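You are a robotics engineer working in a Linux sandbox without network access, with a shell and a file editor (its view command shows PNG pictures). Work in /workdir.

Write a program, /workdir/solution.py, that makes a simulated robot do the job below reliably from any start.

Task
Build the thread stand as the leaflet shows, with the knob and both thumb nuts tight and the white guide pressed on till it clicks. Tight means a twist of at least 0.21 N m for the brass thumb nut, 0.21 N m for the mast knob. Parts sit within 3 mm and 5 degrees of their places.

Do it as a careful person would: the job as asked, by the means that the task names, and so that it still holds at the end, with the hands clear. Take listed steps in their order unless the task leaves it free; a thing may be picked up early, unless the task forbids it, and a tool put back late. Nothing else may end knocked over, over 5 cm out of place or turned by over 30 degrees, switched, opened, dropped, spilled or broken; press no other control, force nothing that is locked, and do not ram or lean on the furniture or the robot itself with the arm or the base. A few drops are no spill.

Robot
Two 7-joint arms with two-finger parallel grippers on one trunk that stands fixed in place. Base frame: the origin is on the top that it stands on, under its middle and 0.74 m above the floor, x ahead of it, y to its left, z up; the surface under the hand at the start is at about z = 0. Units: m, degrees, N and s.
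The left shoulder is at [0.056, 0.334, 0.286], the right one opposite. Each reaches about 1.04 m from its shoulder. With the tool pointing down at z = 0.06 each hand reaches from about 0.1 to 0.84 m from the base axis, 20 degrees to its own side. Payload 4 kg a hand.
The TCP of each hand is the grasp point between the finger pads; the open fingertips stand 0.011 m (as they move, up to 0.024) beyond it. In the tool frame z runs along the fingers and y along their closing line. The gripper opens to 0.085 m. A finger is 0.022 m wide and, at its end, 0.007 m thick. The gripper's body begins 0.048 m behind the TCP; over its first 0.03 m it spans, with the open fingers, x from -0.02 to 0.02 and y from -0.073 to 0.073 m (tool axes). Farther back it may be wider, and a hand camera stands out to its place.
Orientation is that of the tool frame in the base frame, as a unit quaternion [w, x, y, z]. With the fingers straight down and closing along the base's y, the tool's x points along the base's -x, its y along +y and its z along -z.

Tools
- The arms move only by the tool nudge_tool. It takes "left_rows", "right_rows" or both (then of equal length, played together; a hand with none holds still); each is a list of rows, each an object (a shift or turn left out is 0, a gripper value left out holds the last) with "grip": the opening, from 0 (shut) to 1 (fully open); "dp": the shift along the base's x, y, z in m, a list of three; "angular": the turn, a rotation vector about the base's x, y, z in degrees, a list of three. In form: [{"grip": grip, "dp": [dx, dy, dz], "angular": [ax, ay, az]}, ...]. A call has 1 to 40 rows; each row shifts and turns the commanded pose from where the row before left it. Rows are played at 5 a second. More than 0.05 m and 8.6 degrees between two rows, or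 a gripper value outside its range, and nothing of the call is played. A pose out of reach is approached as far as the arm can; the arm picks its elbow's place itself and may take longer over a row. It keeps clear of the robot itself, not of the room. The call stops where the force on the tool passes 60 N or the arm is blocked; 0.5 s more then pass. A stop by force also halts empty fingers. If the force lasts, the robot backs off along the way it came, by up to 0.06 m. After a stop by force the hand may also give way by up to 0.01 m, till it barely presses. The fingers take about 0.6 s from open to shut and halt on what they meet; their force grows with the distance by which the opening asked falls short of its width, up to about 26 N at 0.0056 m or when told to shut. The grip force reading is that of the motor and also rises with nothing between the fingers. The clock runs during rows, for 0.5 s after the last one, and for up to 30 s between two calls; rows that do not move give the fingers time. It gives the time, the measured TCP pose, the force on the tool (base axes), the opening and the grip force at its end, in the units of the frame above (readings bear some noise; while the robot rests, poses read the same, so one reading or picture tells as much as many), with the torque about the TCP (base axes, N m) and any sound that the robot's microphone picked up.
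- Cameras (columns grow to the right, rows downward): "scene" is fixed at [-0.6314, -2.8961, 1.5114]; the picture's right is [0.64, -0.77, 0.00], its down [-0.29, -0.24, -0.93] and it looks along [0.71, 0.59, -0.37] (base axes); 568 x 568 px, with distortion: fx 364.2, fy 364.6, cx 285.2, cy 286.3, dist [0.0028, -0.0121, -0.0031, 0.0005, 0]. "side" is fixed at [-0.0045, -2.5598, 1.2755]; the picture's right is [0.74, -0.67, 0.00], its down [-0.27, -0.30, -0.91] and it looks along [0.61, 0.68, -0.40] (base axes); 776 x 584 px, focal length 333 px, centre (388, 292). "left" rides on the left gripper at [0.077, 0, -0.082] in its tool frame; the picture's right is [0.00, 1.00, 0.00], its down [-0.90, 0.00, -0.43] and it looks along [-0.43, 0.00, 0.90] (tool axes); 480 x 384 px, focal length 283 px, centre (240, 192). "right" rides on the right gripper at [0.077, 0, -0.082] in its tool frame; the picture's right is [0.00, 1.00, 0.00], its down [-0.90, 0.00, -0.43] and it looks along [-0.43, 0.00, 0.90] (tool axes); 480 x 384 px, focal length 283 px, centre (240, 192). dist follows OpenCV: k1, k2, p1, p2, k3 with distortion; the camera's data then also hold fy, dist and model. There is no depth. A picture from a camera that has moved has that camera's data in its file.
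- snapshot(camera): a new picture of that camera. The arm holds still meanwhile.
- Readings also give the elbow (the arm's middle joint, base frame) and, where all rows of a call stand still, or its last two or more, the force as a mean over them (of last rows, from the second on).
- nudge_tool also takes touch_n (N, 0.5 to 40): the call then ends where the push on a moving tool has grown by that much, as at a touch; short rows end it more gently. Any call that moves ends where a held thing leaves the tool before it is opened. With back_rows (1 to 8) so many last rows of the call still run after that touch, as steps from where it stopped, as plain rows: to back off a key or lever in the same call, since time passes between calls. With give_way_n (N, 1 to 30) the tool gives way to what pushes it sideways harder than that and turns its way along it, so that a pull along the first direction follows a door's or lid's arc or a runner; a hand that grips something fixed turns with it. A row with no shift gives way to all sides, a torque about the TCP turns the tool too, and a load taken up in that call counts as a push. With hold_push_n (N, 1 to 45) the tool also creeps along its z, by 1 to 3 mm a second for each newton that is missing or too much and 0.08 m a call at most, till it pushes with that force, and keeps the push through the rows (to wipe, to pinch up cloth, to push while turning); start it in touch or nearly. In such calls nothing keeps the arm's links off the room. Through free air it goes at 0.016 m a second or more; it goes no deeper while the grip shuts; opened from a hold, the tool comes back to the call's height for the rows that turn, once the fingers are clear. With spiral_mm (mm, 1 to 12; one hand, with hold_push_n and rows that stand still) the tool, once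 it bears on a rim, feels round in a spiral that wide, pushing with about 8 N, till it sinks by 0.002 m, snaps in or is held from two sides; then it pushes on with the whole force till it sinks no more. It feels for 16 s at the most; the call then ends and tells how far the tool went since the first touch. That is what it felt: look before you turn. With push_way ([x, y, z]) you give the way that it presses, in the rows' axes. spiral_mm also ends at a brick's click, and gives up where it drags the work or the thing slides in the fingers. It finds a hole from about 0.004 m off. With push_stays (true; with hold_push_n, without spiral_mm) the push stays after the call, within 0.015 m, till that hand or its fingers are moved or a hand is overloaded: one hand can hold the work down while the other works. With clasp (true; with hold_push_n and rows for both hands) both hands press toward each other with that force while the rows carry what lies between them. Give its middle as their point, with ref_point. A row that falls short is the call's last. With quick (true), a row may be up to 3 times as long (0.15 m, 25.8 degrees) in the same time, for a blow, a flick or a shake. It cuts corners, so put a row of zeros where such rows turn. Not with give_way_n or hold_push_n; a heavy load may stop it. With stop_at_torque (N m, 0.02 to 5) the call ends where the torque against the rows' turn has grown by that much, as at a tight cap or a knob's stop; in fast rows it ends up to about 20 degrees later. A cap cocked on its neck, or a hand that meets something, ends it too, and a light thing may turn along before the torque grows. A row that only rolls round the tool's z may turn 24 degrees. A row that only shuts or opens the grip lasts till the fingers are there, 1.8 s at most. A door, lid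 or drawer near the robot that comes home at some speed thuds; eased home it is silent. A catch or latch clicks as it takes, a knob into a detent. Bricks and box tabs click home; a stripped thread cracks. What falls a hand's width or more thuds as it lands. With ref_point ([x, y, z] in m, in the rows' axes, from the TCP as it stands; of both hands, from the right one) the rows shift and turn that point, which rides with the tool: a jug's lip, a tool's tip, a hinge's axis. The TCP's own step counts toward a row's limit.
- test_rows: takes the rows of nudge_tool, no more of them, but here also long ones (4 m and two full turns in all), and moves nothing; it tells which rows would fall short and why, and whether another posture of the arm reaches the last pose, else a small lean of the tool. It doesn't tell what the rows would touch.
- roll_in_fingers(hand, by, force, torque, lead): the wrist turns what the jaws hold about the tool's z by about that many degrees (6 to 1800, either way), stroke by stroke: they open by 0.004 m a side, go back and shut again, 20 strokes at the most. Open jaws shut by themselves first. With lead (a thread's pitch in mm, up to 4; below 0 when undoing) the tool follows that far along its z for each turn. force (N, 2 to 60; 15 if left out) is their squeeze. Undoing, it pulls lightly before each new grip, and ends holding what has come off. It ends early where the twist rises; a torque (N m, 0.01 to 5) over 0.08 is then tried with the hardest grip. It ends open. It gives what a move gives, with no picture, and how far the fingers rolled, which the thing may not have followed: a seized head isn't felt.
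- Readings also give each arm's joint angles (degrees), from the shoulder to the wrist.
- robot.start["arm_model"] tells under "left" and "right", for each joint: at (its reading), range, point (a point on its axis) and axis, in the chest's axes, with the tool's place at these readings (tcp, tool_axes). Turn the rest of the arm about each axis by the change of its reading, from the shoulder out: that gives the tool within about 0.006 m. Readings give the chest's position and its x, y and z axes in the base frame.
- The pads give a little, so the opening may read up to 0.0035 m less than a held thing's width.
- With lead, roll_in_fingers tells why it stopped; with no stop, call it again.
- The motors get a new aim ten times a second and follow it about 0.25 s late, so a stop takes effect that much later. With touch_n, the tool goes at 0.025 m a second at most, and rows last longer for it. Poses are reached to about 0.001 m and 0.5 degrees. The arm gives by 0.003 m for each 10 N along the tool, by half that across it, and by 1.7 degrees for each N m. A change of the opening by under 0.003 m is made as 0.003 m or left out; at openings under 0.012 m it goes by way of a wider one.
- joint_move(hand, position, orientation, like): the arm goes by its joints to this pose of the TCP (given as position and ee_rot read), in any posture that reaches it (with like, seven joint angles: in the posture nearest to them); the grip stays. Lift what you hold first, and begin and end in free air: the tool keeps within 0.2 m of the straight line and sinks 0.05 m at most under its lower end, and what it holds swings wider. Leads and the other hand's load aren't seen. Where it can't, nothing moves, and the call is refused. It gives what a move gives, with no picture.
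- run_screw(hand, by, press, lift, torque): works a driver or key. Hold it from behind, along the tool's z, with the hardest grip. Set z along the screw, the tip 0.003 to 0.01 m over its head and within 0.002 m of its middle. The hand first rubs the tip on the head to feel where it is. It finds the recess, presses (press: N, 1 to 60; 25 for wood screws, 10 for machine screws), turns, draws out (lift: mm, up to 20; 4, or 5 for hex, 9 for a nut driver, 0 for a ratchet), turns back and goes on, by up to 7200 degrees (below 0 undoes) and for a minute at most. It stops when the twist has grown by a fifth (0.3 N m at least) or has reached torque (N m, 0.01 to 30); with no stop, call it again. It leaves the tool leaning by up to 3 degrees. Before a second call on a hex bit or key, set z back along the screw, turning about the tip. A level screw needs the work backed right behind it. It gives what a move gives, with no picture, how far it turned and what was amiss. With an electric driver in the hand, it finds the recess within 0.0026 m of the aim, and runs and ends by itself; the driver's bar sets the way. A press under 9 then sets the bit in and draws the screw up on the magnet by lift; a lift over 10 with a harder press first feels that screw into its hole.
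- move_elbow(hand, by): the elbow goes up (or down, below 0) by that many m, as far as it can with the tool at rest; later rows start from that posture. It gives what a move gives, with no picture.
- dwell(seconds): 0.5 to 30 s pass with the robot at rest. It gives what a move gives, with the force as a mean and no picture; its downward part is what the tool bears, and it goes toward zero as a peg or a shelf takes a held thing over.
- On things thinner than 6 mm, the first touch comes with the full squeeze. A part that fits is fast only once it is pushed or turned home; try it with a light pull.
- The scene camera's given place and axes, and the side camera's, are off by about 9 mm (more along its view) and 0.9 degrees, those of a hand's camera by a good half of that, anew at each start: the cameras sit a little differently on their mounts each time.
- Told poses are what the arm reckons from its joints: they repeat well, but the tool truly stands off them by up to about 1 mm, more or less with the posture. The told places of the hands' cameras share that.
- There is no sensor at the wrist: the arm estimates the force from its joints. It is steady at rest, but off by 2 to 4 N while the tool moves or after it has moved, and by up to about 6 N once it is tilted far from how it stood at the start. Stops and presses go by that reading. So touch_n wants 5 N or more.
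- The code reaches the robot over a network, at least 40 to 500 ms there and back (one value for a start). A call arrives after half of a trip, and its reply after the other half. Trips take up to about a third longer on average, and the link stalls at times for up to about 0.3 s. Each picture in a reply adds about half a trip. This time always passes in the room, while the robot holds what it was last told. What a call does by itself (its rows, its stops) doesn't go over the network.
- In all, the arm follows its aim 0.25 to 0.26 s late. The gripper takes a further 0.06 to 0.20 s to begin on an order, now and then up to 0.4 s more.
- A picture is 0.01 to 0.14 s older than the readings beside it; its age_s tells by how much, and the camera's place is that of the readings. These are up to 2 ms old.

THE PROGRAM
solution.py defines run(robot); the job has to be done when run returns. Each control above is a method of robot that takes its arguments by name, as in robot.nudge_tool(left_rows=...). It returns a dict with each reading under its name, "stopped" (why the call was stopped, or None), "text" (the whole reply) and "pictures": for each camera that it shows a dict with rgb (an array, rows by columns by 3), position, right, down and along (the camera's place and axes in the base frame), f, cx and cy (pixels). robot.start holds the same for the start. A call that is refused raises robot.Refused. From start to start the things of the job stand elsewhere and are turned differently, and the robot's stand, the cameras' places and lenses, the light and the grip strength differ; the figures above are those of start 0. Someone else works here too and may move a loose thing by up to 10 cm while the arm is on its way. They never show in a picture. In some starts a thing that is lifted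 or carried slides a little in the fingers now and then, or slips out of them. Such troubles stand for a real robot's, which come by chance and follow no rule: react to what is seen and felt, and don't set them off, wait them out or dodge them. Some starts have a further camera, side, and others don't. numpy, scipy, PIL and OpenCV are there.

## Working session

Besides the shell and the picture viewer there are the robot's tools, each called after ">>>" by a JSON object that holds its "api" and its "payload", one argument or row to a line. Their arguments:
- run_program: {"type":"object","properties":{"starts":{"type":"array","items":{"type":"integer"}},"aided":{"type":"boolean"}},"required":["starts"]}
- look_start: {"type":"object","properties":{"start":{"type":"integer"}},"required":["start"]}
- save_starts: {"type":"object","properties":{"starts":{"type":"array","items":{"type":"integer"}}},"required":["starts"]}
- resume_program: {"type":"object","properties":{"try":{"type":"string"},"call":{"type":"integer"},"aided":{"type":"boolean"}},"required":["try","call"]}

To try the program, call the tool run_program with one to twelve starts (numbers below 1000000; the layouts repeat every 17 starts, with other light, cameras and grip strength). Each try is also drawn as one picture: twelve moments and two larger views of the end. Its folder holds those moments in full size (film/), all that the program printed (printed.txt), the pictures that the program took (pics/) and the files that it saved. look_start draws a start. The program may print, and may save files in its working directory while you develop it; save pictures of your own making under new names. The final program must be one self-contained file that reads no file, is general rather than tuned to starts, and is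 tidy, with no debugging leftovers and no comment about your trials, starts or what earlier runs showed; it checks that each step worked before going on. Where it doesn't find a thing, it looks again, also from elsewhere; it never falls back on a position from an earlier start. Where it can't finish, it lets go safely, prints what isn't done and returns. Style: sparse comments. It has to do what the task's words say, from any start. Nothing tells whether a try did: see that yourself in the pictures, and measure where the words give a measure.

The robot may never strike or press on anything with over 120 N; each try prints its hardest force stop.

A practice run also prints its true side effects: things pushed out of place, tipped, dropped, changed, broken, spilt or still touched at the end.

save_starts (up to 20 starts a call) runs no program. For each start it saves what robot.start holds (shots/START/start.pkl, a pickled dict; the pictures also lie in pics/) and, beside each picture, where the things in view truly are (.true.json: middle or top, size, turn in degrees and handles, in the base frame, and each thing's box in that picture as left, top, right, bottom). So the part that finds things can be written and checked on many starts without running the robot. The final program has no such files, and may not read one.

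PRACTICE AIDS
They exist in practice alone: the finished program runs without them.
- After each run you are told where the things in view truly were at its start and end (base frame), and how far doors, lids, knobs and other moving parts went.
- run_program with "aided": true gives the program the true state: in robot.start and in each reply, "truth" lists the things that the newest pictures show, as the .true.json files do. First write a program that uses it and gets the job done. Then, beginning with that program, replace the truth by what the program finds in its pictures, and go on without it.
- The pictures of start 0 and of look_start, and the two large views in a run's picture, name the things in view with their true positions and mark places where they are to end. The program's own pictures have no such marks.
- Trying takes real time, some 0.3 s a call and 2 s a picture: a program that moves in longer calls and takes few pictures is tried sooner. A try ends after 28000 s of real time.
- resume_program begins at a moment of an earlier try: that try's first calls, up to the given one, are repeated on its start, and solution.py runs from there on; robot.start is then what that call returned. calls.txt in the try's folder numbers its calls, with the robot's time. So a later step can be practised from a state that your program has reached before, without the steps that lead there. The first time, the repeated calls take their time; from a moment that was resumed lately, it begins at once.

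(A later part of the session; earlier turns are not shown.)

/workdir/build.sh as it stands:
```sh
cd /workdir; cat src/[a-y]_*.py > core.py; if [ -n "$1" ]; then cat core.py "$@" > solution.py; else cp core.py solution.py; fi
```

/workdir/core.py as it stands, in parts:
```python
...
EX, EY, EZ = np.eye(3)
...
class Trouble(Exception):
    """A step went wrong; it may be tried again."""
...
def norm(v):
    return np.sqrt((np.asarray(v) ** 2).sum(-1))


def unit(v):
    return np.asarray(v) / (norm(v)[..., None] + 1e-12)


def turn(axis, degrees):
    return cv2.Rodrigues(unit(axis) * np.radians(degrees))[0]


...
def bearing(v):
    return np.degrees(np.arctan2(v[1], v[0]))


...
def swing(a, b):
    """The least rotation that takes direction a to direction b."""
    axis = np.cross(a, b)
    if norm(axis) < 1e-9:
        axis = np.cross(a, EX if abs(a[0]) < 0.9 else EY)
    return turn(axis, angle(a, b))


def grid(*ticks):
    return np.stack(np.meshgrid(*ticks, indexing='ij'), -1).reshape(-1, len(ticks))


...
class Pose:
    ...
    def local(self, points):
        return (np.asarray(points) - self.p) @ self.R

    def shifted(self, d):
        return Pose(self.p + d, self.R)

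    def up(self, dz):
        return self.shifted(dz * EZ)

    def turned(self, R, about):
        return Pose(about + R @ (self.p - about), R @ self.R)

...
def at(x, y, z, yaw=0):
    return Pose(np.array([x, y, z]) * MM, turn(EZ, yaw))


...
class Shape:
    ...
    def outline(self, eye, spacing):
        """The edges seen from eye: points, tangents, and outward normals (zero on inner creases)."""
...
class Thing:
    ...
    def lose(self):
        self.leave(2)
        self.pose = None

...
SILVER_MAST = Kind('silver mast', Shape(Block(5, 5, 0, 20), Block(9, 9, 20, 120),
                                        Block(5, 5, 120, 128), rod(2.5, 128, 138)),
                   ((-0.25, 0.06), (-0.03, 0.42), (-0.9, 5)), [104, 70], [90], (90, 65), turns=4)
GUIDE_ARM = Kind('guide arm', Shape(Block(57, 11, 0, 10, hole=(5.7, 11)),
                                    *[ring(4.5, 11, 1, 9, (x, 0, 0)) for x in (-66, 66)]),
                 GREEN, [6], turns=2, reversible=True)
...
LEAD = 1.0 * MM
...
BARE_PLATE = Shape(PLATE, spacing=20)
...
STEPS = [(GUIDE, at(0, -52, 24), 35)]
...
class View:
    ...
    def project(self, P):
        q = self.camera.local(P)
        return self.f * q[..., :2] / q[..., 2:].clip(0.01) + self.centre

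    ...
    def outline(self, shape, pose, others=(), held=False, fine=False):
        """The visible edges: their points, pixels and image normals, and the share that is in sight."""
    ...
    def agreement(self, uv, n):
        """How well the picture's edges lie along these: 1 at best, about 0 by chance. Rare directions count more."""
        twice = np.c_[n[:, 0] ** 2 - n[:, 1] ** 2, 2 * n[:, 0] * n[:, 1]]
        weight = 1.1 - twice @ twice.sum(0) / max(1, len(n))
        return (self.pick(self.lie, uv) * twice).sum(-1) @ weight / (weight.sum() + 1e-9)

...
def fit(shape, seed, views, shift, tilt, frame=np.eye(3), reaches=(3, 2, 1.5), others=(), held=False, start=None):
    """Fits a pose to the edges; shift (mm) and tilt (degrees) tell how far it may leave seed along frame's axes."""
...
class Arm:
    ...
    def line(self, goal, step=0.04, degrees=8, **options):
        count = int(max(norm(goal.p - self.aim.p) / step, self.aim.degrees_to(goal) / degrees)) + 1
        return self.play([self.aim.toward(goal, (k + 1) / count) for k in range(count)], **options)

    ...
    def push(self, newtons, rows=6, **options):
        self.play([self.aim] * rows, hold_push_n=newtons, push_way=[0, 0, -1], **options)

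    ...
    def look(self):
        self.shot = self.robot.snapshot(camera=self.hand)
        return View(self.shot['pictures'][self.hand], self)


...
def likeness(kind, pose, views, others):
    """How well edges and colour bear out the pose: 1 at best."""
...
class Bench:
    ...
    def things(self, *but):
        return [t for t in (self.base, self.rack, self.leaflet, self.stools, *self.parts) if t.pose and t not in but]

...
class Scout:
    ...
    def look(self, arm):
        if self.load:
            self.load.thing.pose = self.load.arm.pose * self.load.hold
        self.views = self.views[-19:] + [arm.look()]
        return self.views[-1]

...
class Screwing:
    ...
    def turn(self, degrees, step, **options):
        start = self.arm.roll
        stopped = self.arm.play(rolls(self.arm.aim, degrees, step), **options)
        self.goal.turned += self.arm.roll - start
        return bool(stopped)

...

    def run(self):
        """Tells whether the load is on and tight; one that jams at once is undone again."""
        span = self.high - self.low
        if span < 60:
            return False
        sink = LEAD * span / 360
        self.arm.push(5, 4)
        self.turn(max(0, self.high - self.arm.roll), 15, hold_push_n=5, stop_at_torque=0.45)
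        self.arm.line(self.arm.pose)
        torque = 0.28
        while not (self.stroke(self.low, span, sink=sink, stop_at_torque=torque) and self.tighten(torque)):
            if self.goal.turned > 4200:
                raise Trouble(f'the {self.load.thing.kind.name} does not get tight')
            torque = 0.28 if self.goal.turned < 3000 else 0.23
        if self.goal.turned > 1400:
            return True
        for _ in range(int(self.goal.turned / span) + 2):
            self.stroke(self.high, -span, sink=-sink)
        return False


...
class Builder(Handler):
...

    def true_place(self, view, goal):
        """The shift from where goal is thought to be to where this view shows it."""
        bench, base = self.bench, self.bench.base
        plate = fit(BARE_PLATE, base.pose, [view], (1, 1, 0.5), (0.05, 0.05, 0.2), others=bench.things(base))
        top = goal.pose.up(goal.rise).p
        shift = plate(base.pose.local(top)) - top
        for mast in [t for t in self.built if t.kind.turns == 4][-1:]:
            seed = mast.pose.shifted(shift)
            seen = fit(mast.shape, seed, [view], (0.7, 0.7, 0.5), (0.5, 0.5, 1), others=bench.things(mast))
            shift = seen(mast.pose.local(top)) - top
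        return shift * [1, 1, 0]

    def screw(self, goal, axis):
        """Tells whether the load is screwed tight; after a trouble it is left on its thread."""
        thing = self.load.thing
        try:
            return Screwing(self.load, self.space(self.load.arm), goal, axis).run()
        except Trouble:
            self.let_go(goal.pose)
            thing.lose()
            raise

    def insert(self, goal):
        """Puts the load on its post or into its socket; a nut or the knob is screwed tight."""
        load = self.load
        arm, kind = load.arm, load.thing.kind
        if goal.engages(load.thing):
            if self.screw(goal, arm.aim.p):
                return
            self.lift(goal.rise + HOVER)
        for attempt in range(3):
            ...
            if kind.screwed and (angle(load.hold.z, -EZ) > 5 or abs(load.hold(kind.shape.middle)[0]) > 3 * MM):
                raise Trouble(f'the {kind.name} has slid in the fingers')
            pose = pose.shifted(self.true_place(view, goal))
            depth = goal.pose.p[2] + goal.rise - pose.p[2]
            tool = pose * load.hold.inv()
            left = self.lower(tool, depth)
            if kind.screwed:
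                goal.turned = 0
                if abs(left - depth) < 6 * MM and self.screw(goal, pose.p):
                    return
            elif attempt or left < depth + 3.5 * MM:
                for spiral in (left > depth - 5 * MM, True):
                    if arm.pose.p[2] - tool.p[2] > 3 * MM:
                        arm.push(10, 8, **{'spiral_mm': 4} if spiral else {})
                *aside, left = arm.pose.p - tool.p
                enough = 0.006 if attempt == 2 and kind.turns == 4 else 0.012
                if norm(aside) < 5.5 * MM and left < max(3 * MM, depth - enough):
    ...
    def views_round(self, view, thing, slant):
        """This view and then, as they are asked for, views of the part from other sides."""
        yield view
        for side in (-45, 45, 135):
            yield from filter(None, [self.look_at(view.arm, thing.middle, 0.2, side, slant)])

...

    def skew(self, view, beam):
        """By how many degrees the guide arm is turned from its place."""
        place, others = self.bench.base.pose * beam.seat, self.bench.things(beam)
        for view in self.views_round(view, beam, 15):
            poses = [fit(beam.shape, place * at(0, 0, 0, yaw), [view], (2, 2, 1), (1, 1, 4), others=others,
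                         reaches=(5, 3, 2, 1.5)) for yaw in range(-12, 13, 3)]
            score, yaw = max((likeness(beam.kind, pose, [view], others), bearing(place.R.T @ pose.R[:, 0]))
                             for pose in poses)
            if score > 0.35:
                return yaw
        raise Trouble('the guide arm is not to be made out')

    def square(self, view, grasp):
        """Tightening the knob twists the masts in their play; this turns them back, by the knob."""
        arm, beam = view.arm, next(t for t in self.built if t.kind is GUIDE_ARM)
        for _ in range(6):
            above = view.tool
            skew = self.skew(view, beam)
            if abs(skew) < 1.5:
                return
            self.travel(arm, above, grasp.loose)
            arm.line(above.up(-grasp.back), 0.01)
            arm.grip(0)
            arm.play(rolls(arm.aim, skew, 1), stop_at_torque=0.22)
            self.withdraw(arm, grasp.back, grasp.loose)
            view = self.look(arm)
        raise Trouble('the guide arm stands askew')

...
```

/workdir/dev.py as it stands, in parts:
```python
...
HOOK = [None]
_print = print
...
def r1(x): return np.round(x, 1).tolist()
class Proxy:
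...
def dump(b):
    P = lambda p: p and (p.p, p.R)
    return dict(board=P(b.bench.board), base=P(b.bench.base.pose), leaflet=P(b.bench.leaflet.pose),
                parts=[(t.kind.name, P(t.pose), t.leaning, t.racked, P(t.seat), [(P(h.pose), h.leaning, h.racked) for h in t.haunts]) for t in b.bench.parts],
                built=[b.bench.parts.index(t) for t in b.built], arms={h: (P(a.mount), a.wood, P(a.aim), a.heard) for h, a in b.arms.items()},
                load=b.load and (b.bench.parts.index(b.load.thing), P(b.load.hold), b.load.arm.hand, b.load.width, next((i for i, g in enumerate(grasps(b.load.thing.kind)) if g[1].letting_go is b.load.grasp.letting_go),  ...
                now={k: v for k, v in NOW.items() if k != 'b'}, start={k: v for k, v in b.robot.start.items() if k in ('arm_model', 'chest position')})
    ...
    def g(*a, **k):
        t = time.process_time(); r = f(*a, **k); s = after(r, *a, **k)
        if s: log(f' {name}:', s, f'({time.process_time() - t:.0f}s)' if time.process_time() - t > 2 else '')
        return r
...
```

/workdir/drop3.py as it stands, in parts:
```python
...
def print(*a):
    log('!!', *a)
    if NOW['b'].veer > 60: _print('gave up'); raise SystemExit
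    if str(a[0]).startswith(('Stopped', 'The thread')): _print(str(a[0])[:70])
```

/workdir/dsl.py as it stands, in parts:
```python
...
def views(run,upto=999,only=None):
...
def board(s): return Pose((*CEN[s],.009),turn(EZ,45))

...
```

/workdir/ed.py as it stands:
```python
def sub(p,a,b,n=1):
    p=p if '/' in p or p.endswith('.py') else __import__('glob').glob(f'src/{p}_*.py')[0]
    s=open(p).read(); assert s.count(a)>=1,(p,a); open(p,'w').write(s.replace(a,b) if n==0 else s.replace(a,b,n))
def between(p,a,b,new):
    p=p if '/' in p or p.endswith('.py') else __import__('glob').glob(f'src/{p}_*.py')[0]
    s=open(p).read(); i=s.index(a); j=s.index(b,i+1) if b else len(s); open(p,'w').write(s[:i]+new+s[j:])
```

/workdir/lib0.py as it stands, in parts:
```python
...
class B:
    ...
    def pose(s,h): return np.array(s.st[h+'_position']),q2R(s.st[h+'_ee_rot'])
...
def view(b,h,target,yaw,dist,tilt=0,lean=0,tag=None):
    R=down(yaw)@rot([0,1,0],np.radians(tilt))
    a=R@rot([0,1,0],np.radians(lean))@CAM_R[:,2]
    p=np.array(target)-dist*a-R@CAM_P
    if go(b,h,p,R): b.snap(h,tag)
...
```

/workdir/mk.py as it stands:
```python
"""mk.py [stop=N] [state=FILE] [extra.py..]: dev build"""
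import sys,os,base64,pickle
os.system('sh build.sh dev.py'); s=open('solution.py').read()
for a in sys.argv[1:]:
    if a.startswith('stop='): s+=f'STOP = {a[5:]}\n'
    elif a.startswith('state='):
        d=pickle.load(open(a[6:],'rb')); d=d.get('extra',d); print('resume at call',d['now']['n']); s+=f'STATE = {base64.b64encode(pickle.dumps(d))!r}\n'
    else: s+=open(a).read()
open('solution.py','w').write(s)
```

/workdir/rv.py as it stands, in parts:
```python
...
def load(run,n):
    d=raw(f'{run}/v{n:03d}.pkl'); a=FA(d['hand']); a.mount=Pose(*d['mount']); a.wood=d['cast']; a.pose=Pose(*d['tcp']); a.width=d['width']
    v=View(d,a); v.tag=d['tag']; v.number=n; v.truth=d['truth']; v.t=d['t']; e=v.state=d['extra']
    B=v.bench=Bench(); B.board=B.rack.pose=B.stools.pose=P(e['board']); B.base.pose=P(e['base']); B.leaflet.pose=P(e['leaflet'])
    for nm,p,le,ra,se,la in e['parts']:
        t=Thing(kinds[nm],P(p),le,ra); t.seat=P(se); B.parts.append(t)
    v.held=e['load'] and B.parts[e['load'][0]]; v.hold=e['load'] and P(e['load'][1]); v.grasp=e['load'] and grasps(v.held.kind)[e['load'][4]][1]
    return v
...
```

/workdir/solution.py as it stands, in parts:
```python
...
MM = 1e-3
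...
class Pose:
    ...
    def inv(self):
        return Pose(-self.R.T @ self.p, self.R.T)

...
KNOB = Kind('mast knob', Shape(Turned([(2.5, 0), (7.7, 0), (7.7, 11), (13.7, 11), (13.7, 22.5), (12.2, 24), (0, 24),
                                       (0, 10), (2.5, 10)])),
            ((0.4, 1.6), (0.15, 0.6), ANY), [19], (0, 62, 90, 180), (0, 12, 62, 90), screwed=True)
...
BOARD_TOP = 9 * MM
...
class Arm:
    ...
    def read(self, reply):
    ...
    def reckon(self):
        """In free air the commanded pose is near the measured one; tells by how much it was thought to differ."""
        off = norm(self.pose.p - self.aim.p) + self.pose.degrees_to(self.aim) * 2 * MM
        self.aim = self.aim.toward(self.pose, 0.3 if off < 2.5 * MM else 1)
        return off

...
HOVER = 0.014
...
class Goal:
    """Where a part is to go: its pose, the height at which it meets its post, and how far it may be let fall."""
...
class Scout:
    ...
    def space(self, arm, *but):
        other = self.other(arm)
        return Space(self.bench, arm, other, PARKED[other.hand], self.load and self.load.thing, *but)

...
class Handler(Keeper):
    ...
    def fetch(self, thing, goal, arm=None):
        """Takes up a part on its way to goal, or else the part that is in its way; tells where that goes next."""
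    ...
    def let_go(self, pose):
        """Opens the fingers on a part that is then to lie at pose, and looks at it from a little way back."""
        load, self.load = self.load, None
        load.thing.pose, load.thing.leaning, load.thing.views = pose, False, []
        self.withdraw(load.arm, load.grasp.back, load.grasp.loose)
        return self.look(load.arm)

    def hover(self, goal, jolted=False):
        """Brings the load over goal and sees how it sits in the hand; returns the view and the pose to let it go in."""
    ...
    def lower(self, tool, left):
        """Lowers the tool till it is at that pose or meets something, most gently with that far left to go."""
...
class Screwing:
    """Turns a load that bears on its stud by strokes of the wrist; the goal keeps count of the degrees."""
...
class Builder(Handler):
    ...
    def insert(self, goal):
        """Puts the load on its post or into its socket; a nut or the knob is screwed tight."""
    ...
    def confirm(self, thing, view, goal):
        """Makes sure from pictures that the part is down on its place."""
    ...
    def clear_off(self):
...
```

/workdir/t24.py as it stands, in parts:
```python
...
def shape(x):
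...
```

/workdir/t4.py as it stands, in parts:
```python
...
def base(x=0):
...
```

```bash
cd /workdir && export OMP_NUM_THREADS=1 && cp final_040.py solution.py && cat > t93.py <<'E'
from rv import *
import re,pickle
R=[]
for f in sorted(glob.glob('runs/0[23][0-9]_start*/log.txt')):
    if int(f[5:8]) in (22,23,25,26,30,32): continue
    L=open(f).read().split('\n'); on=False
    for l in L:
        if l.startswith('STEP'): on='knob' in l
        if l.startswith('   view'): n=int(l.split()[1])
        if on and l.startswith(' true_place'): R.append((f[:-8],n,eval(l.split(':')[1].split(']')[0]+']'))); break
pickle.dump(R,open('knobviews.pkl','wb'))
A=np.array([r[2][:2] for r in R]); print(len(R)); print(np.percentile(A,[0,5,25,50,75,95,100],axis=0).round(1).T)
for run,n,s in R:
    v=load(run,n)
    if v.truth:
        T={o['name']:np.array(o['centre']) for o in v.truth}
        if 'mast knob' in T and 'guide arm' in T:
            b=v.bench; est=b.base.pose(np.array([0,32,0])*MM)+b.board.R@np.array(s)*MM-(v.tool*v.hold)(KNOB.shape.middle)
            print(run[5:8]+'s'+run[14:],np.round((est-(T['guide arm']-T['mast knob']))@b.board.R*1e3,1)[:2].tolist(),end=' ')
E
python3 t93.py
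```

```text
65
[[-1.1 -0.9 -0.5  0.   0.4  1.1  1.9]
 [-3.2 -2.  -1.2 -0.7 -0.4  0.   0.5]]
020s23 [1.8, 0.1] 020s24 [-3.4, -2.5] 020s25 [-0.7, -1.4] 020s26 [-0.4, -0.7] 020s29 [0.7, 0.9] 024s53 [-0.5, -0.7] 024s54 [-0.7, 0.7] 024s55 [0.5, -1.5] 024s58 [0.2, -1.3] 024s59 [-0.1, -2.4] 024s62 [-0.6, -0.4] 024s63 [-1.1, -0.3] 027s64 [-0.5, -2.0] 027s65 [0.4, -0.2] 027s67 [0.1, 0.3] 027s68 [-0.7, -0.5] 027s69 [-0.3, -0.0] 031s76 [0.4, 0.9] 031s77 [-0.1, -0.6] 031s79 [0.4, -1.6] 031s84 [-0.2, -0.8] 031s85 [-0.5, -0.0] 031s87 [0.3, -0.1] 031s90 [-0.8, -1.3] 
```

```bash
cd /workdir && grep -n "^def fit(" -A42 src/d_view.py; grep -n "^def fit_held" -A22 src/*.py | cut -d- -f3- ; grep -n "^def likeness" -A14 src/f_bench.py | cut -d- -f2-
```

```text
205:def fit(shape, seed, views, shift, tilt, frame=np.eye(3), reaches=(3, 2, 1.5), others=(), held=False, start=None):
206-    """Fits a pose to the edges; shift (mm) and tilt (degrees) tell how far it may leave seed along frame's axes."""
207-    pivot = seed.local(views[0].tool.p) if held else shape.middle
208-    sigma = np.r_[np.broadcast_to(shift, 3) * MM, np.radians(np.broadcast_to(tilt, 3))] + 1e-7
209-    pose = start or seed
210-    for reach in reaches:
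211-        centre = pose(pivot)
212-        P, gain, r, weight = map(np.concatenate, zip(*[v.match(shape, pose, reach, others, held) for v in views]))
213-        J = np.c_[gain @ frame, np.cross(P - centre, gain) @ frame]
214-        offset = np.r_[(centre - seed(pivot)) @ frame, np.radians(rotation_vector(pose.R @ seed.R.T)) @ frame]
215-        x = robust_step(J, r, weight, reach / 3, offset, sigma)
216-        pose = pose.turned(cv2.Rodrigues(frame @ x[3:])[0], centre).shifted(frame @ x[:3])
217-    return pose
218-
219-
220-def fit_held(shape, hold, view, jolted):
221-    """How a held part sits in the tool's frame. One view tells no depth, so it is taken to have slid only if it
222-    plainly has, and then downward or along the fingers; less is asked of one that has been jolted."""
223-    tool, seeds = view.tool, []
224-    slides = np.vstack([np.outer(np.arange(-9, 16) * MM, way) for way in (EZ, -tool.R[2] * [1, 0, 1])])
225-    for pitch in range(-21, 22, 1 if shape.radius > 0.05 else 3):
226-        swung = hold.turned(turn(EY, pitch), np.zeros(3))
227-        P, _, n, _ = view.outline(shape, tool * swung, held=True)
228-        scores = view.agreement(view.project(P[::2] + (slides @ tool.R.T)[:, None]), n[::2])
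229-        scores -= 12 * norm(slides) + 0.006 * abs(pitch)
230-        seeds.append((scores.max(), swung.shifted(slides[scores.argmax()])))
231-    frame = tool.R @ turn(EY, -43)
232-    near, far = (fit(shape, tool * seed, [view], (0.6, 0.15, 0.1), (0.3, 1, 0.3), frame, held=True)
233-                 for seed in (hold, max(seeds, key=lambda s: s[0])[1]))
234-    P, uv, n, _ = view.outline(shape, near, held=True)
235-    apart = np.sum(abs(((view.project(far(near.local(P))) - uv) * n).sum(1)) > 2.5)
236-    Q, *edges, _ = view.outline(shape, far, held=True)
237-    gain = view.agreement(*edges) * min(1, len(Q) / max(1, len(P))) ** 0.5 - view.agreement(uv, n)
238-    return tool.inv() * (far if apart > 5 and gain > (0.04 if jolted else 0.14) else near)
src/d_view.py:220:def fit_held(shape, hold, view, jolted):
    """How a held part sits in the tool's frame. One view tells no depth, so it is taken to have slid only if it
    plainly has, and then downward or along the fingers; less is asked of one that has been jolted."""
    tool, seeds = view.tool, []
    slides = np.vstack([np.outer(np.arange(-9, 16) * MM, way) for way in (EZ, -tool.R[2] * [1, 0, 1])])
    for pitch in range(-21, 22, 1 if shape.radius > 0.05 else 3):
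        swung = hold.turned(turn(EY, pitch), np.zeros(3))
        P, _, n, _ = view.outline(shape, tool * swung, held=True)
        scores = view.agreement(view.project(P[::2] + (slides @ tool.R.T)[:, None]), n[::2])
        scores -= 12 * norm(slides) + 0.006 * abs(pitch)
        seeds.append((scores.max(), swung.shifted(slides[scores.argmax()])))
    frame = tool.R @ turn(EY, -43)
    near, far = (fit(shape, tool * seed, [view], (0.6, 0.15, 0.1), (0.3, 1, 0.3), frame, held=True)
                 for seed in (hold, max(seeds, key=lambda s: s[0])[1]))
    P, uv, n, _ = view.outline(shape, near, held=True)
    apart = np.sum(abs(((view.project(far(near.local(P))) - uv) * n).sum(1)) > 2.5)
    Q, *edges, _ = view.outline(shape, far, held=True)
    gain = view.agreement(*edges) * min(1, len(Q) / max(1, len(P))) ** 0.5 - view.agreement(uv, n)
    return tool.inv() * (far if apart > 5 and gain > (0.04 if jolted else 0.14) else near)
74:def likeness(kind, pose, views, others):
    """How well edges and colour bear out the pose: 1 at best."""
    total, weights = 0, 0.05
    for view in views:
        _, uv, n, share = view.outline(kind.shape, pose, others)
        if share > 0.3:
            weight = (share * 0.3 / norm(pose.p - view.camera.p)) ** 2
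            total += weight * (0.7 * view.agreement(uv, n) + 0.3 * view.cover(kind, pose)[0])
            weights += weight
    return total / weights


def right_way_round(mast, pose, views, others):
    """By how much the edges of a mast's ends fit this pose better than the reverse one, and that other pose."""
    body, margin = mast.solids[1], 0
```

```bash
cd /workdir && export OMP_NUM_THREADS=1 && cat src/[a-y]_*.py > core.py && grep -n "^SILVER_MAST\|^GUIDE_ARM\|^KNOB" -A2 src/c_parts.py | cut -c1-150 && cat > t94.py <<'E'
from rv import *
import pickle
R=pickle.load(open('knobviews.pkl','rb')); E=[];S=[]
for run,n,s in R:
    if run in('runs/020_start24','runs/021_start43'): continue
    v=load(run,n); b=v.bench; base=b.base
    mast,beam=(next(t for t in b.parts if t.kind is k) for k in (SILVER_MAST,GUIDE_ARM))
    top=base.pose(np.array([0,32,STEPS[-1][2]])*MM)
    plate=fit(BARE_PLATE, base.pose, [v], (1, 1, 0.5), (0.05, 0.05, 0.2), others=b.things(base))
    s0=plate(base.pose.local(top))-top
    seen=fit(mast.shape,mast.pose.shifted(s0),[v],(0.7,0.7,0.5),(0.5,0.5,1),others=b.things(mast)); s1=seen(mast.pose.local(top))-top
    def bf(seed):
        ps=[fit(beam.shape,beam.pose.shifted(seed)*at(0,0,0,y),[v],(2,2,0.2),(0.3,0.3,4),others=b.things(beam),reaches=(5,3,2,1.5)) for y in (-4,0,4)]
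        return max(ps,key=lambda p:likeness(beam.kind,p,[v],b.things(beam)))
    p=bf(s0*[1,1,0]); s2=p(beam.pose.local(top))-top
    row=np.array([0*s0,s0,s1,s2,(s0+s2)/2,(s1+s2)/2])@b.board.R*1e3; S.append(np.r_[row[:,:2].ravel(),likeness(beam.kind,p,[v],b.things(beam))])
    T={o['name']:np.array(o['centre']) for o in v.truth or []}
    if 'mast knob' in T and 'guide arm' in T:
        true=(T['guide arm']+T.get('silver mast',T['guide arm']))/2
        d=(top-(v.tool*v.hold)(KNOB.shape.middle)-(true-T['mast knob']))@b.board.R*1e3
        E.append((row+d)[:,:2])
E=np.array(E);S=np.array(S)
for k,nm in enumerate(['none','plate','mast','beam','plate+beam','mast+beam']): print(nm,'mean',E[:,k].mean(0).round(2),'sd',E[:,k].std(0).round(2),'max',norm(E[:,k]).max().round(1),'| shift mean',S[:,2*k:2*k+2].mean(0).round(2),'sd',S[:,2*k:2*k+2].std(0).round(2))
print(len(E),np.percentile(S[:,-1],[0,5,50]).round(2))
E
python3 t94.py
```

```text
81:SILVER_MAST = Kind('silver mast', Shape(Block(5, 5, 0, 20), Block(9, 9, 20, 120),
82-                                        Block(5, 5, 120, 128), rod(2.5, 128, 138)),
83-                   ((-0.25, 0.06), (-0.03, 0.42), (-0.9, 5)), [104, 70], [90], (90, 65), turns=4)
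84:GUIDE_ARM = Kind('guide arm', Shape(Block(57, 11, 0, 10, hole=(5.7, 11)),
85-                                    *[ring(4.5, 11, 1, 9, (x, 0, 0)) for x in (-66, 66)]),
86-                 GREEN, [6], turns=2, reversible=True)
87:KNOB = Kind('mast knob', Shape(Turned([(2.5, 0), (7.7, 0), (7.7, 11), (13.7, 11), (13.7, 22.5), (12.2, 24), (0, 24),
88-                                       (0, 10), (2.5, 10)])),
89-            ((0.4, 1.6), (0.15, 0.6), ANY), [19], (0, 62, 90, 180), (0, 12, 62, 90), screwed=True)
none mean [-0.23  0.05] sd [0.75 0.78] max 2.1 | shift mean [0. 0.] sd [0. 0.]
plate mean [-0.   -1.06] sd [0.54 1.12] max 3.3 | shift mean [ 0.19 -1.21] sd [0.62 0.72]
mast mean [-0.11 -0.61] sd [0.59 0.89] max 2.1 | shift mean [ 0.06 -0.8 ] sd [0.66 0.65]
beam mean [-0.1 -0.1] sd [0.5  0.79] max 1.6 | shift mean [ 0.2  -0.23] sd [0.58 0.57]
plate+beam mean [-0.05 -0.58] sd [0.47 0.92] max 2.4 | shift mean [ 0.19 -0.72] sd [0.54 0.58]
mast+beam mean [-0.1  -0.36] sd [0.5  0.82] max 1.8 | shift mean [ 0.13 -0.52] sd [0.59 0.58]
23 [0.51 0.57 0.62]
```

```bash
cd /workdir && grep -n "def slide" -A16 src/d_view.py | cut -d- -f2-; grep -n "def agreement" -A8 src/d_view.py | cut -d- -f2-; grep -n "def at_height" -A4 src/d_view.py | cut -d- -f2-; grep -n "^def grid" -A3 src/a_head.py | cut -d- -f2-
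```

```text
96:    def slide(self, shape, pose, others, span, held=False):
        """The best agreement as the outline slides by up to span times its size, and that shift."""
        _, uv, n, _ = self.outline(shape, pose, others, held)
        if len(uv) < 8:
            return 0, np.zeros(2)
        reach = min(16, round(span * self.size(shape, pose.p)))
        shifts = grid(*[np.arange(-reach, reach + 1, 1 + reach // 7)] * 2)
        few = slice(None, None, 1 + len(uv) // 120)
        scores = self.agreement(uv[few] + shifts[:, None], n[few])
        return scores.max(), shifts[scores.argmax()]

    def tinted(self, kind, colour):
        low, high = (kind.tint.T + self.arm.wood).astype(np.float32)
        return (np.minimum(colour - low, high - colour) / np.float32([0.04, 0.04, 0.2]) + 0.5).clip(0, 1).min(-1)

    def size(self, shape, point):
        return self.f * shape.radius / norm(point - self.camera.p)
90:    def agreement(self, uv, n):
        """How well the picture's edges lie along these: 1 at best, about 0 by chance. Rare directions count more."""
        twice = np.c_[n[:, 0] ** 2 - n[:, 1] ** 2, 2 * n[:, 0] * n[:, 1]]
        weight = 1.1 - twice @ twice.sum(0) / max(1, len(n))
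        return (self.pick(self.lie, uv) * twice).sum(-1) @ weight / (weight.sum() + 1e-9)

    def slide(self, shape, pose, others, span, held=False):
        """The best agreement as the outline slides by up to span times its size, and that shift."""
        _, uv, n, _ = self.outline(shape, pose, others, held)
45:    def at_height(self, uv, z):
        d, eye = self.ray(uv), self.camera.p
        return eye + d * (z - eye[2]) / d[..., 2:].clip(max=-0.05)

    def remount(self):
67:def grid(*ticks):
    return np.stack(np.meshgrid(*ticks, indexing='ij'), -1).reshape(-1, len(ticks))
```

```bash
cd /workdir && export OMP_NUM_THREADS=1 && cp -r src src_040 && grep -n "^def swing" -A4 src/a_head.py | cut -d- -f2- && python3 - <<'E'
from ed import *
sub('l','''    def run(self):
        """Tells whether the load is on and tight; one that jams at once is undone again."""
''','''    def run(self, beside_stud):
        """Tells whether the load is on and tight; one that misses its stud or jams at once is undone again."""
''')
sub('l','''        self.arm.push(5, 4)
        self.turn(max(0, self.high - self.arm.roll), 15, hold_push_n=5, stop_at_torque=0.45)
        self.arm.line(self.arm.pose)
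''','''        self.arm.push(5, 4)
        self.turn(max(0, self.high - start), 15, hold_push_n=5, stop_at_torque=0.45)
        self.arm.line(self.arm.pose)
        if beside_stud():
            self.turn(start - self.arm.roll, 15)
            return False
''')
sub('l','''        sink = LEAD * span / 360
''','''        start, sink = self.arm.roll, LEAD * span / 360
''')
between('l','    def true_place(','    def screw(','''    def beam_in(self, view):
        """The pose of the guide arm, which sways and twists with the masts, if this view shows it plainly."""
        beam, best = self.built[-1], (0.35, None)
        others, sways = self.bench.things(beam), grid(range(-14, 15), range(-14, 15), [0]) * MM
        for yaw in range(-12, 13, 3):
            seed = beam.pose * at(0, 0, 0, yaw)
            P, _, n, _ = view.outline(beam.shape, seed, others)
            sway = sways[view.agreement(view.project(P[::2] + sways[:, None]), n[::2]).argmax()]
            seed = seed.turned(swing(EZ, unit(sway + 0.21 * EZ)), seed.up(-0.21).p)
            pose = fit(beam.shape, seed, [view], (2, 2, 0.2), (0.5, 0.5, 4), others=others)
            best = max(best, (likeness(beam.kind, pose, [view], others), pose), key=lambda option: option[0])
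        return best[1]

    def true_place(self, view, goal):
        """The shift from where goal is thought to be to where this view shows it."""
        beam = self.load.thing.kind is KNOB and self.beam_in(view)
        if beam:
            return (beam.p - goal.pose.p) * [1, 1, 0]
        bench, base = self.bench, self.bench.base
        plate = fit(BARE_PLATE, base.pose, [view], (1, 1, 0.5), (0.05, 0.05, 0.2), others=bench.things(base))
        top = goal.pose.up(goal.rise).p
        shift = plate(base.pose.local(top)) - top
        for mast in [t for t in self.built if t.kind.turns == 4][-1:]:
            seed = mast.pose.shifted(shift)
            seen = fit(mast.shape, seed, [view], (0.7, 0.7, 0.5), (0.5, 0.5, 1), others=bench.things(mast))
            shift = seen(mast.pose.local(top)) - top
        return shift * [1, 1, 0]

    def beside_stud(self):
        """Whether the knob has missed its stud and pushed the masts aside; it would fall as the fingers open."""
        thing = self.load.thing
        beam = thing.kind is KNOB and self.beam_in(self.look(self.load.arm))
        return beam and norm((beam.p - thing.pose.p)[:2]) > 4.5 * MM

''')
sub('l','''goal, axis).run()''','''goal, axis).run(self.beside_stud)''')
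between('l','    def skew(','    def square(','''    def skew(self, view):
        """By how many degrees the guide arm is turned from its place."""
        beam = self.built[-1]
        for pose in filter(None, map(self.beam_in, self.views_round(view, beam, 15))):
            return bearing(beam.pose.R.T @ pose.R[:, 0])
        raise Trouble('the guide arm is not to be made out')

''')
sub('l','''        arm, beam = view.arm, next(t for t in self.built if t.kind is GUIDE_ARM)
''','''        arm = view.arm
''')
sub('l','self.skew(view, beam)','self.skew(view)')
E
cat src/[a-y]_*.py > core.py; cat > t95.py <<'E'
from rv import *
import pickle,time
R=pickle.load(open('knobviews.pkl','rb')); E=[];K=[];t0=time.time();S=[]
def bi(v):
    B=Builder.__new__(Builder); B.bench=v.bench; B.built=[t for t in v.bench.parts if t.kind is GUIDE_ARM]; return B.beam_in(v),B.built[0]
for run,n,s in R:
    if run in('runs/020_start24','runs/021_start43'): continue
    v=load(run,n); b=v.bench; p,beam=bi(v); S.append((p.p-beam.pose.p)@b.board.R*1e3)
    T={o['name']:np.array(o['centre']) for o in v.truth or []}
    if 'mast knob' in T and 'guide arm' in T:
        true=(T['guide arm']+T.get('silver mast',T['guide arm']))/2
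        E.append(((p.p-(v.tool*v.hold)(KNOB.shape.middle)-(true-T['mast knob']))@b.board.R*1e3)[:2])
    for l in open(run+'/log.txt'):
        if l.startswith('   view'): k=int(l.split()[1])
        if l.startswith(' skew'):
            p,beam=bi(load(run,k)); K.append(bearing(beam.pose.R.T@p.R[:,0])-float(l.split()[1]) if p else 99)
E=np.array(E); print(E.mean(0).round(2),E.std(0).round(2),norm(E).max().round(1),'shift',np.percentile(S,[0,50,100],axis=0).round(1).T.tolist()); print(len(K),np.percentile(K,[0,2,50,98,100]).round(2),time.time()-t0)
E
python3 t95.py; grep -H "^STEP 18" runs/033_start{102,107}/log.txt
```

```text
59:def swing(a, b):
    """The least rotation that takes direction a to direction b."""
    axis = np.cross(a, b)
    if norm(axis) < 1e-9:
        axis = np.cross(a, EX if abs(a[0]) < 0.9 else EY)
[-0.11 -0.15] [0.51 0.79] 1.7 shift [[-1.5, 0.2, 1.3], [-1.9, -0.2, 0.9], [-0.1, 0.0, 0.2]]
132 [-0.27 -0.16  0.02  0.17  0.77] 41.55991768836975
runs/033_start102/log.txt:STEP 18 mast knob after call 403 t933.5 cpu 130
runs/033_start107/log.txt:STEP 18 mast knob after call 443 t1149.4 cpu 156
```

```bash
cd /workdir && export OMP_NUM_THREADS=1 && cat > exp13.py <<'E'

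OFFS = [(0, 0), (0, -2), (2, 0), (0, 3), (-3, 0), (0, -3.5), (4, 0), (3, 3)]
def hook(B):
    kind, place, entry = STEPS[-1]; goal = Goal(kind.shape, B.bench.base.pose * place, BOARD_TOP + entry * MM)
    thing = next(t for t in B.bench.parts if t.kind is KNOB); B.fetch(thing, goal); load = B.load; arm = load.arm
    def truth():
        T = {o['name']: np.array(o['centre']) for o in arm.shot['truth']}
        return np.round((T['guide arm'] - T['mast knob']) @ B.bench.board.R / MM).astype(int).tolist(), round(T['guide arm'][2] * 1e3)
    for off in OFFS:
        view, pose = B.hover(goal); before = truth()[1]
        pose = pose.shifted(B.true_place(view, goal) + B.bench.board.R @ [*off, 0] * MM)
        depth = goal.pose.p[2] + goal.rise - pose.p[2]; tool = pose * load.hold.inv(); left = B.lower(tool, depth); goal.turned = 0
        def check():
            r = B.beside_stud(); p = B.beam_in(B.views[-1])
            _print(off, 'z', before, 'sunk %.1f' % ((depth - left) / MM), r, p and r1((p.p - thing.pose.p) @ B.bench.board.R / MM)[:2], truth()[0]); return True
        Screwing(load, B.space(arm), goal, pose.p).run(check)
        arm.line(arm.aim.up(tool.p[2] + depth + HOVER - arm.aim.p[2]), 0.005); arm.reckon()
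    grasp = load.grasp; B.insert(goal); view = B.let_go(goal.pose); B.confirm(thing, view, goal); thing.seat = place; B.square(view, grasp); _print('done', round(goal.turned)); B.clear_off()
HOOK[0] = hook
E
python3 mk.py state=runs/033_start102/state18.pkl exp13.py
```

```text
resume at call 403
```

>>> {"api": "resume_program", "payload": {
  "try": "033_start102",
  "call": 403,
  "aided": true
}}

```text
start 102: the program ran to its end; ended at 970 s after 15 calls; force stops 0; side effects: stand knob is still touched; picture: runs/042_start102/film.png
truly, at the start (base frame, m): cone holder middle [0.194, -0.181, 0.027], turned -156.0 degrees; cork pad middle [0.433, -0.107, 0.014], turned 45.0 degrees; tension disc middle [0.422, -0.005, 0.021], turned 45.0 degrees; tension disc middle [0.378, -0.049, 0.021], turned 45.0 degrees; purple yarn cone middle [0.228, -0.095, 0.065], turned -38.0 degrees; tension spring middle [0.337, -0.09, 0.028], turned 45.0 degrees; cork pad middle [0.809, 0.401, 0.013], turned 61.0 degrees; tension disc middle [0.641, 0.214, 0.021], turned 45.0 degrees; cone holder middle [0.725, 0.427, 0.036], turned -26.0 degrees; tension disc middle [0.685, 0.258, 0.021], turned 45.0 degrees; tension spring middle [0.726, 0.299, 0.028], turned 45.0 degrees; green mast middle [0.343, -0.194, 0.075], turned 45.0 degrees; orange yarn cone middle [0.706, 0.033, 0.056], turned -78.0 degrees; silver mast middle [0.831, 0.293, 0.079], turned 45.0 degrees; guide arm middle [0.595, 0.041, 0.022], turned 45.0 degrees; china guide middle [0.358, 0.01, 0.018], turned 122.0 degrees
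truly, at the end (base frame, m): cone holder middle [0.44, 0.103, 0.06], turned -95.0 degrees; cork pad middle [0.439, 0.104, 0.028], turned 35.0 degrees; tension disc middle [0.499, 0.044, 0.04], turned 54.0 degrees; purple yarn cone middle [0.44, 0.103, 0.089], turned -92.0 degrees; cork pad middle [0.532, 0.196, 0.028], turned 45.0 degrees; cone holder middle [0.532, 0.197, 0.06], turned -16.0 degrees; tension disc middle [0.592, 0.137, 0.04], turned 16.0 degrees; green mast middle [0.486, 0.15, 0.092], turned 44.0 degrees; orange yarn cone middle [0.533, 0.197, 0.089], turned -28.0 degrees; silver mast middle [0.486, 0.149, 0.206], turned -49.0 degrees; guide arm middle [0.486, 0.149, 0.262], turned 41.0 degrees; china guide middle [0.545, 0.091, 0.045], turned -52.0 degrees; mast knob middle [0.486, 0.149, 0.284], turned -30.0 degrees; brass thumb nut middle [0.499, 0.044, 0.067], turned -69.0 degrees; brass thumb nut middle [0.592, 0.137, 0.067], turned 35.0 degrees; thread stand base middle [0.509, 0.127, 0.054], turned 45.0 degrees
CRASH B.bench.board.R / MM).astype(int).tolist(), round(T['guide arm'][2] * 1e3)
                                      ~^^^^^^^^^^^^^
KeyError: 'mast knob'
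```

```bash
cd /workdir && export OMP_NUM_THREADS=1 && python3 - <<'E'
from ed import *
between('exp13.py',"        return np.round((T['guide arm']","    for off in OFFS","""        g = T.get('guide arm', T.get('silver mast', np.zeros(3)))
        return np.round((g - T.get('mast knob', thing.middle)) @ B.bench.board.R / MM).astype(int).tolist(), round(g[2] * 1e3)
""")
E
python3 mk.py state=runs/033_start102/state18.pkl exp13.py
```

```text
resume at call 403
```

>>> {"api": "resume_program", "payload": {
  "try": "033_start102",
  "call": 403,
  "aided": true
}}

```text
start 102: the program ran to its end; ended at 1237 s after 118 calls; force stops 0; side effects: none; picture: runs/043_start102/film.png
truly, at the start (base frame, m): cone holder middle [0.194, -0.181, 0.027], turned -156.0 degrees; cork pad middle [0.433, -0.107, 0.014], turned 45.0 degrees; tension disc middle [0.422, -0.005, 0.021], turned 45.0 degrees; tension disc middle [0.378, -0.049, 0.021], turned 45.0 degrees; purple yarn cone middle [0.228, -0.095, 0.065], turned -38.0 degrees; tension spring middle [0.337, -0.09, 0.028], turned 45.0 degrees; cork pad middle [0.809, 0.401, 0.013], turned 61.0 degrees; tension disc middle [0.641, 0.214, 0.021], turned 45.0 degrees; cone holder middle [0.725, 0.427, 0.036], turned -26.0 degrees; tension disc middle [0.685, 0.258, 0.021], turned 45.0 degrees; tension spring middle [0.726, 0.299, 0.028], turned 45.0 degrees; green mast middle [0.343, -0.194, 0.075], turned 45.0 degrees; orange yarn cone middle [0.706, 0.033, 0.056], turned -78.0 degrees; silver mast middle [0.831, 0.293, 0.079], turned 45.0 degrees; guide arm middle [0.595, 0.041, 0.022], turned 45.0 degrees; china guide middle [0.358, 0.01, 0.018], turned 122.0 degrees
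truly, at the end (base frame, m): cork pad middle [0.44, 0.103, 0.028], turned 35.0 degrees; tension disc middle [0.499, 0.044, 0.04], turned 54.0 degrees; purple yarn cone middle [0.44, 0.103, 0.089], turned -92.0 degrees; cork pad middle [0.533, 0.196, 0.028], turned 45.0 degrees; tension disc middle [0.592, 0.137, 0.04], turned 16.0 degrees; green mast middle [0.487, 0.15, 0.092], turned 45.0 degrees; orange yarn cone middle [0.533, 0.196, 0.089], turned -28.0 degrees; silver mast middle [0.487, 0.15, 0.206], turned -45.0 degrees; guide arm middle [0.487, 0.15, 0.262], turned 45.0 degrees; china guide middle [0.546, 0.09, 0.045], turned -52.0 degrees; mast knob middle [0.487, 0.15, 0.279], turned -155.0 degrees; brass thumb nut middle [0.499, 0.044, 0.067], turned -69.0 degrees; brass thumb nut middle [0.593, 0.137, 0.067], turned 36.0 degrees
truly, parts that move: brown carton back bottom flap turns from 90 (shut) to 0 (open) degrees: 0 at the start, 0 to 0 on the way, 0 at the end
(0, 0) z 262 sunk 1.4 False [0.2, 1.0] [0, 0, -22]
(0, -2) z 278 sunk 1.2 False [-0.5, 0.7] [-1, 1, -22]
(2, 0) z 278 sunk 0.6 False [-0.6, 0.5] [0, 0, -22]
(0, 3) z 278 sunk 0.7 False [-0.4, 0.8] [-1, 1, -22]
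(-3, 0) z 278 sunk 0.7 False [-0.2, 0.8] [0, 0, -22]
(0, -3.5) z 277 sunk 0.6 False [-0.2, 1.0] [-1, 1, -22]
(4, 0) z 278 sunk 1.3 False [-0.4, 1.2] [-1, 1, -22]
(3, 3) z 277 sunk 1.5 False [0.2, 0.5] [0, 0, -22]
done 2212
```

```bash
cd /workdir && export OMP_NUM_THREADS=1 && python3 - <<'E'
from ed import *
between('exp13.py',"OFFS =","def hook","OFFS = [(4.5, 0), (0, -4.5), (0, 4), (-3.5, 0), (0, -3), (2.7, 0), (0, 2.4), (0, -2), (0, 0)]\n")
sub('exp13.py',"truth()[0]); return True","truth()[0]); return r")
sub('exp13.py',"        Screwing(load, B.space(arm), goal, pose.p).run(check)\n","        if Screwing(load, B.space(arm), goal, pose.p).run(check): break\n")
sub('exp13.py'," B.insert(goal);","")
E
python3 mk.py state=runs/033_start102/state18.pkl exp13.py
```

```text
resume at call 403
```

>>> {"api": "resume_program", "payload": {
  "try": "033_start102",
  "call": 403,
  "aided": true
}}

```text
start 102: the program ran to its end; ended at 1015 s after 34 calls; force stops 0; side effects: none; picture: runs/044_start102/film.png
truly, at the start (base frame, m): cone holder middle [0.194, -0.181, 0.027], turned -156.0 degrees; cork pad middle [0.433, -0.107, 0.014], turned 45.0 degrees; tension disc middle [0.422, -0.005, 0.021], turned 45.0 degrees; tension disc middle [0.378, -0.049, 0.021], turned 45.0 degrees; purple yarn cone middle [0.228, -0.095, 0.065], turned -38.0 degrees; tension spring middle [0.337, -0.09, 0.028], turned 45.0 degrees; cork pad middle [0.809, 0.401, 0.013], turned 61.0 degrees; tension disc middle [0.641, 0.214, 0.021], turned 45.0 degrees; cone holder middle [0.725, 0.427, 0.036], turned -26.0 degrees; tension disc middle [0.685, 0.258, 0.021], turned 45.0 degrees; tension spring middle [0.726, 0.299, 0.028], turned 45.0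 degrees; green mast middle [0.343, -0.194, 0.075], turned 45.0 degrees; orange yarn cone middle [0.706, 0.033, 0.056], turned -78.0 degrees; silver mast middle [0.831, 0.293, 0.079], turned 45.0 degrees; guide arm middle [0.595, 0.041, 0.022], turned 45.0 degrees; china guide middle [0.358, 0.01, 0.018], turned 122.0 degrees
truly, at the end (base frame, m): cone holder middle [0.44, 0.103, 0.06], turned -95.0 degrees; tension disc middle [0.499, 0.044, 0.04], turned 54.0 degrees; purple yarn cone middle [0.44, 0.103, 0.089], turned -92.0 degrees; cork pad middle [0.532, 0.196, 0.028], turned 45.0 degrees; tension disc middle [0.592, 0.137, 0.04], turned 16.0 degrees; green mast middle [0.486, 0.15, 0.092], turned 45.0 degrees; orange yarn cone middle [0.533, 0.197, 0.089], turned -28.0 degrees; silver mast middle [0.486, 0.15, 0.206], turned -45.0 degrees; guide arm middle [0.486, 0.15, 0.262], turned 44.0 degrees; china guide middle [0.545, 0.091, 0.045], turned -52.0 degrees; mast knob middle [0.385, 0.191, 0.017], turned 111.0 degrees; brass thumb nut middle [0.499, 0.044, 0.067], turned -69.0 degrees; brass thumb nut middle [0.592, 0.137, 0.067], turned 35.0 degrees; thread stand base middle [0.509, 0.127, 0.054], turned 45.0 degrees; thread stand board middle [0.523, 0.113, 0.015], turned 45.0 degrees; thread stand leaflet middle [0.286, 0.248, 0.133], turned 43.0 degrees
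truly, parts that move: brown carton back bottom flap turns from 90 (shut) to 0 (open) degrees: 0 at the start, 0 to 0 on the way, 0 at the end
(4.5, 0) z 262 sunk -0.3 True [5.7, -4.2] [6, -4, -25]
(0, -4.5) z 262 sunk -0.2 True [-4.8, -5.8] [-6, -6, -25]
(0, 4) z 262 sunk -0.1 False [3.6, -2.5] [4, -2, -25]
CRASH "solution.py", line 2071, in stroke
    raise Trouble(f'the {self.load.thing.kind.name} has come off')
<run_path>.Trouble: the mast knob has come off
```

```bash
cd /workdir && export OMP_NUM_THREADS=1 && python3 - <<'E'
from ed import *
between('l','    def beside_stud(','    def insert(','''    def stud_offset(self):
        """How far the masts have given way to a knob that misses their stud; it would fall as the fingers open."""
        thing = self.load.thing
        beam = thing.kind is KNOB and self.beam_in(self.look(self.load.arm))
        return norm((beam.p - thing.pose.p)[:2]) if beam else 0

    def screw(self, goal, axis, slack=5 * MM):
        """Tells whether the load is screwed tight; after a trouble it is left on its thread."""
        thing = self.load.thing
        try:
            return Screwing(self.load, self.space(self.load.arm), goal, axis).run(lambda: self.stud_offset() > slack)
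        except Trouble:
            self.let_go(goal.pose)
            thing.lose()
            raise

''')
sub('l','self.screw(goal, pose.p):','self.screw(goal, pose.p, (2.5 + attempt) * MM):')
sub('exp13.py',"r = B.beside_stud()","r = B.stud_offset() > 2.5 * MM")
between('exp13.py',"OFFS =","def hook","OFFS = [(0, 4), (-3.5, 0), (0, -3.3), (2.9, 0), (0, 2.6), (-2.4, 0), (0, -2.2), (1.8, 0), (0, 0)]\n")
E
python3 mk.py state=runs/033_start102/state18.pkl exp13.py
```

```text
resume at call 403
```

>>> {"api": "resume_program", "payload": {
  "try": "033_start102",
  "call": 403,
  "aided": true
}}

```text
start 102: the program ran to its end; ended at 1079 s after 49 calls; force stops 0; side effects: none; picture: runs/045_start102/film.png
truly, at the start (base frame, m): cone holder middle [0.194, -0.181, 0.027], turned -156.0 degrees; cork pad middle [0.433, -0.107, 0.014], turned 45.0 degrees; tension disc middle [0.422, -0.005, 0.021], turned 45.0 degrees; tension disc middle [0.378, -0.049, 0.021], turned 45.0 degrees; purple yarn cone middle [0.228, -0.095, 0.065], turned -38.0 degrees; tension spring middle [0.337, -0.09, 0.028], turned 45.0 degrees; cork pad middle [0.809, 0.401, 0.013], turned 61.0 degrees; tension disc middle [0.641, 0.214, 0.021], turned 45.0 degrees; cone holder middle [0.725, 0.427, 0.036], turned -26.0 degrees; tension disc middle [0.685, 0.258, 0.021], turned 45.0 degrees; tension spring middle [0.726, 0.299, 0.028], turned 45.0 degrees; green mast middle [0.343, -0.194, 0.075], turned 45.0 degrees; orange yarn cone middle [0.706, 0.033, 0.056], turned -78.0 degrees; silver mast middle [0.831, 0.293, 0.079], turned 45.0 degrees; guide arm middle [0.595, 0.041, 0.022], turned 45.0 degrees; china guide middle [0.358, 0.01, 0.018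], turned 122.0 degrees
truly, at the end (base frame, m): cone holder middle [0.439, 0.103, 0.06], turned -95.0 degrees; tension disc middle [0.498, 0.044, 0.04], turned 54.0 degrees; purple yarn cone middle [0.439, 0.103, 0.089], turned -92.0 degrees; cork pad middle [0.532, 0.196, 0.028], turned 45.0 degrees; tension disc middle [0.592, 0.137, 0.04], turned 16.0 degrees; green mast middle [0.486, 0.15, 0.092], turned 45.0 degrees; orange yarn cone middle [0.532, 0.197, 0.089], turned -28.0 degrees; silver mast middle [0.486, 0.151, 0.206], turned -45.0 degrees; guide arm middle [0.486, 0.15, 0.262], turned 45.0 degrees; china guide middle [0.545, 0.091, 0.045], turned -52.0 degrees; mast knob middle [0.486, 0.151, 0.279], turned 139.0 degrees; brass thumb nut middle [0.499, 0.044, 0.067], turned -69.0 degrees; brass thumb nut middle [0.592, 0.137, 0.067], turned 35.0 degrees
truly, parts that move: brown carton back bottom flap turns from 90 (shut) to 0 (open) degrees: 0 at the start, 0 to 0 on the way, 0 at the end
(0, 4) z 262 sunk -0.3 False [0.0, 0.5] [0, 0, -22]
done 2270
```

```bash
cd /workdir && export OMP_NUM_THREADS=1 && cat > exp14.py <<'E'

OFFS = [(4.5, 0), (0, -3)]
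_tp = Builder.true_place
Builder.true_place = lambda s, *a: _tp(s, *a) + s.bench.board.R @ [*(OFFS.pop(0) if OFFS else (0, 0)), 0] * MM
_so = Builder.stud_offset
def so(s):
    r = _so(s); _print('offset %.1f' % (r / MM)); return r
Builder.stud_offset = so
E
python3 mk.py state=runs/033_start102/state18.pkl exp14.py
```

```text
resume at call 403
```

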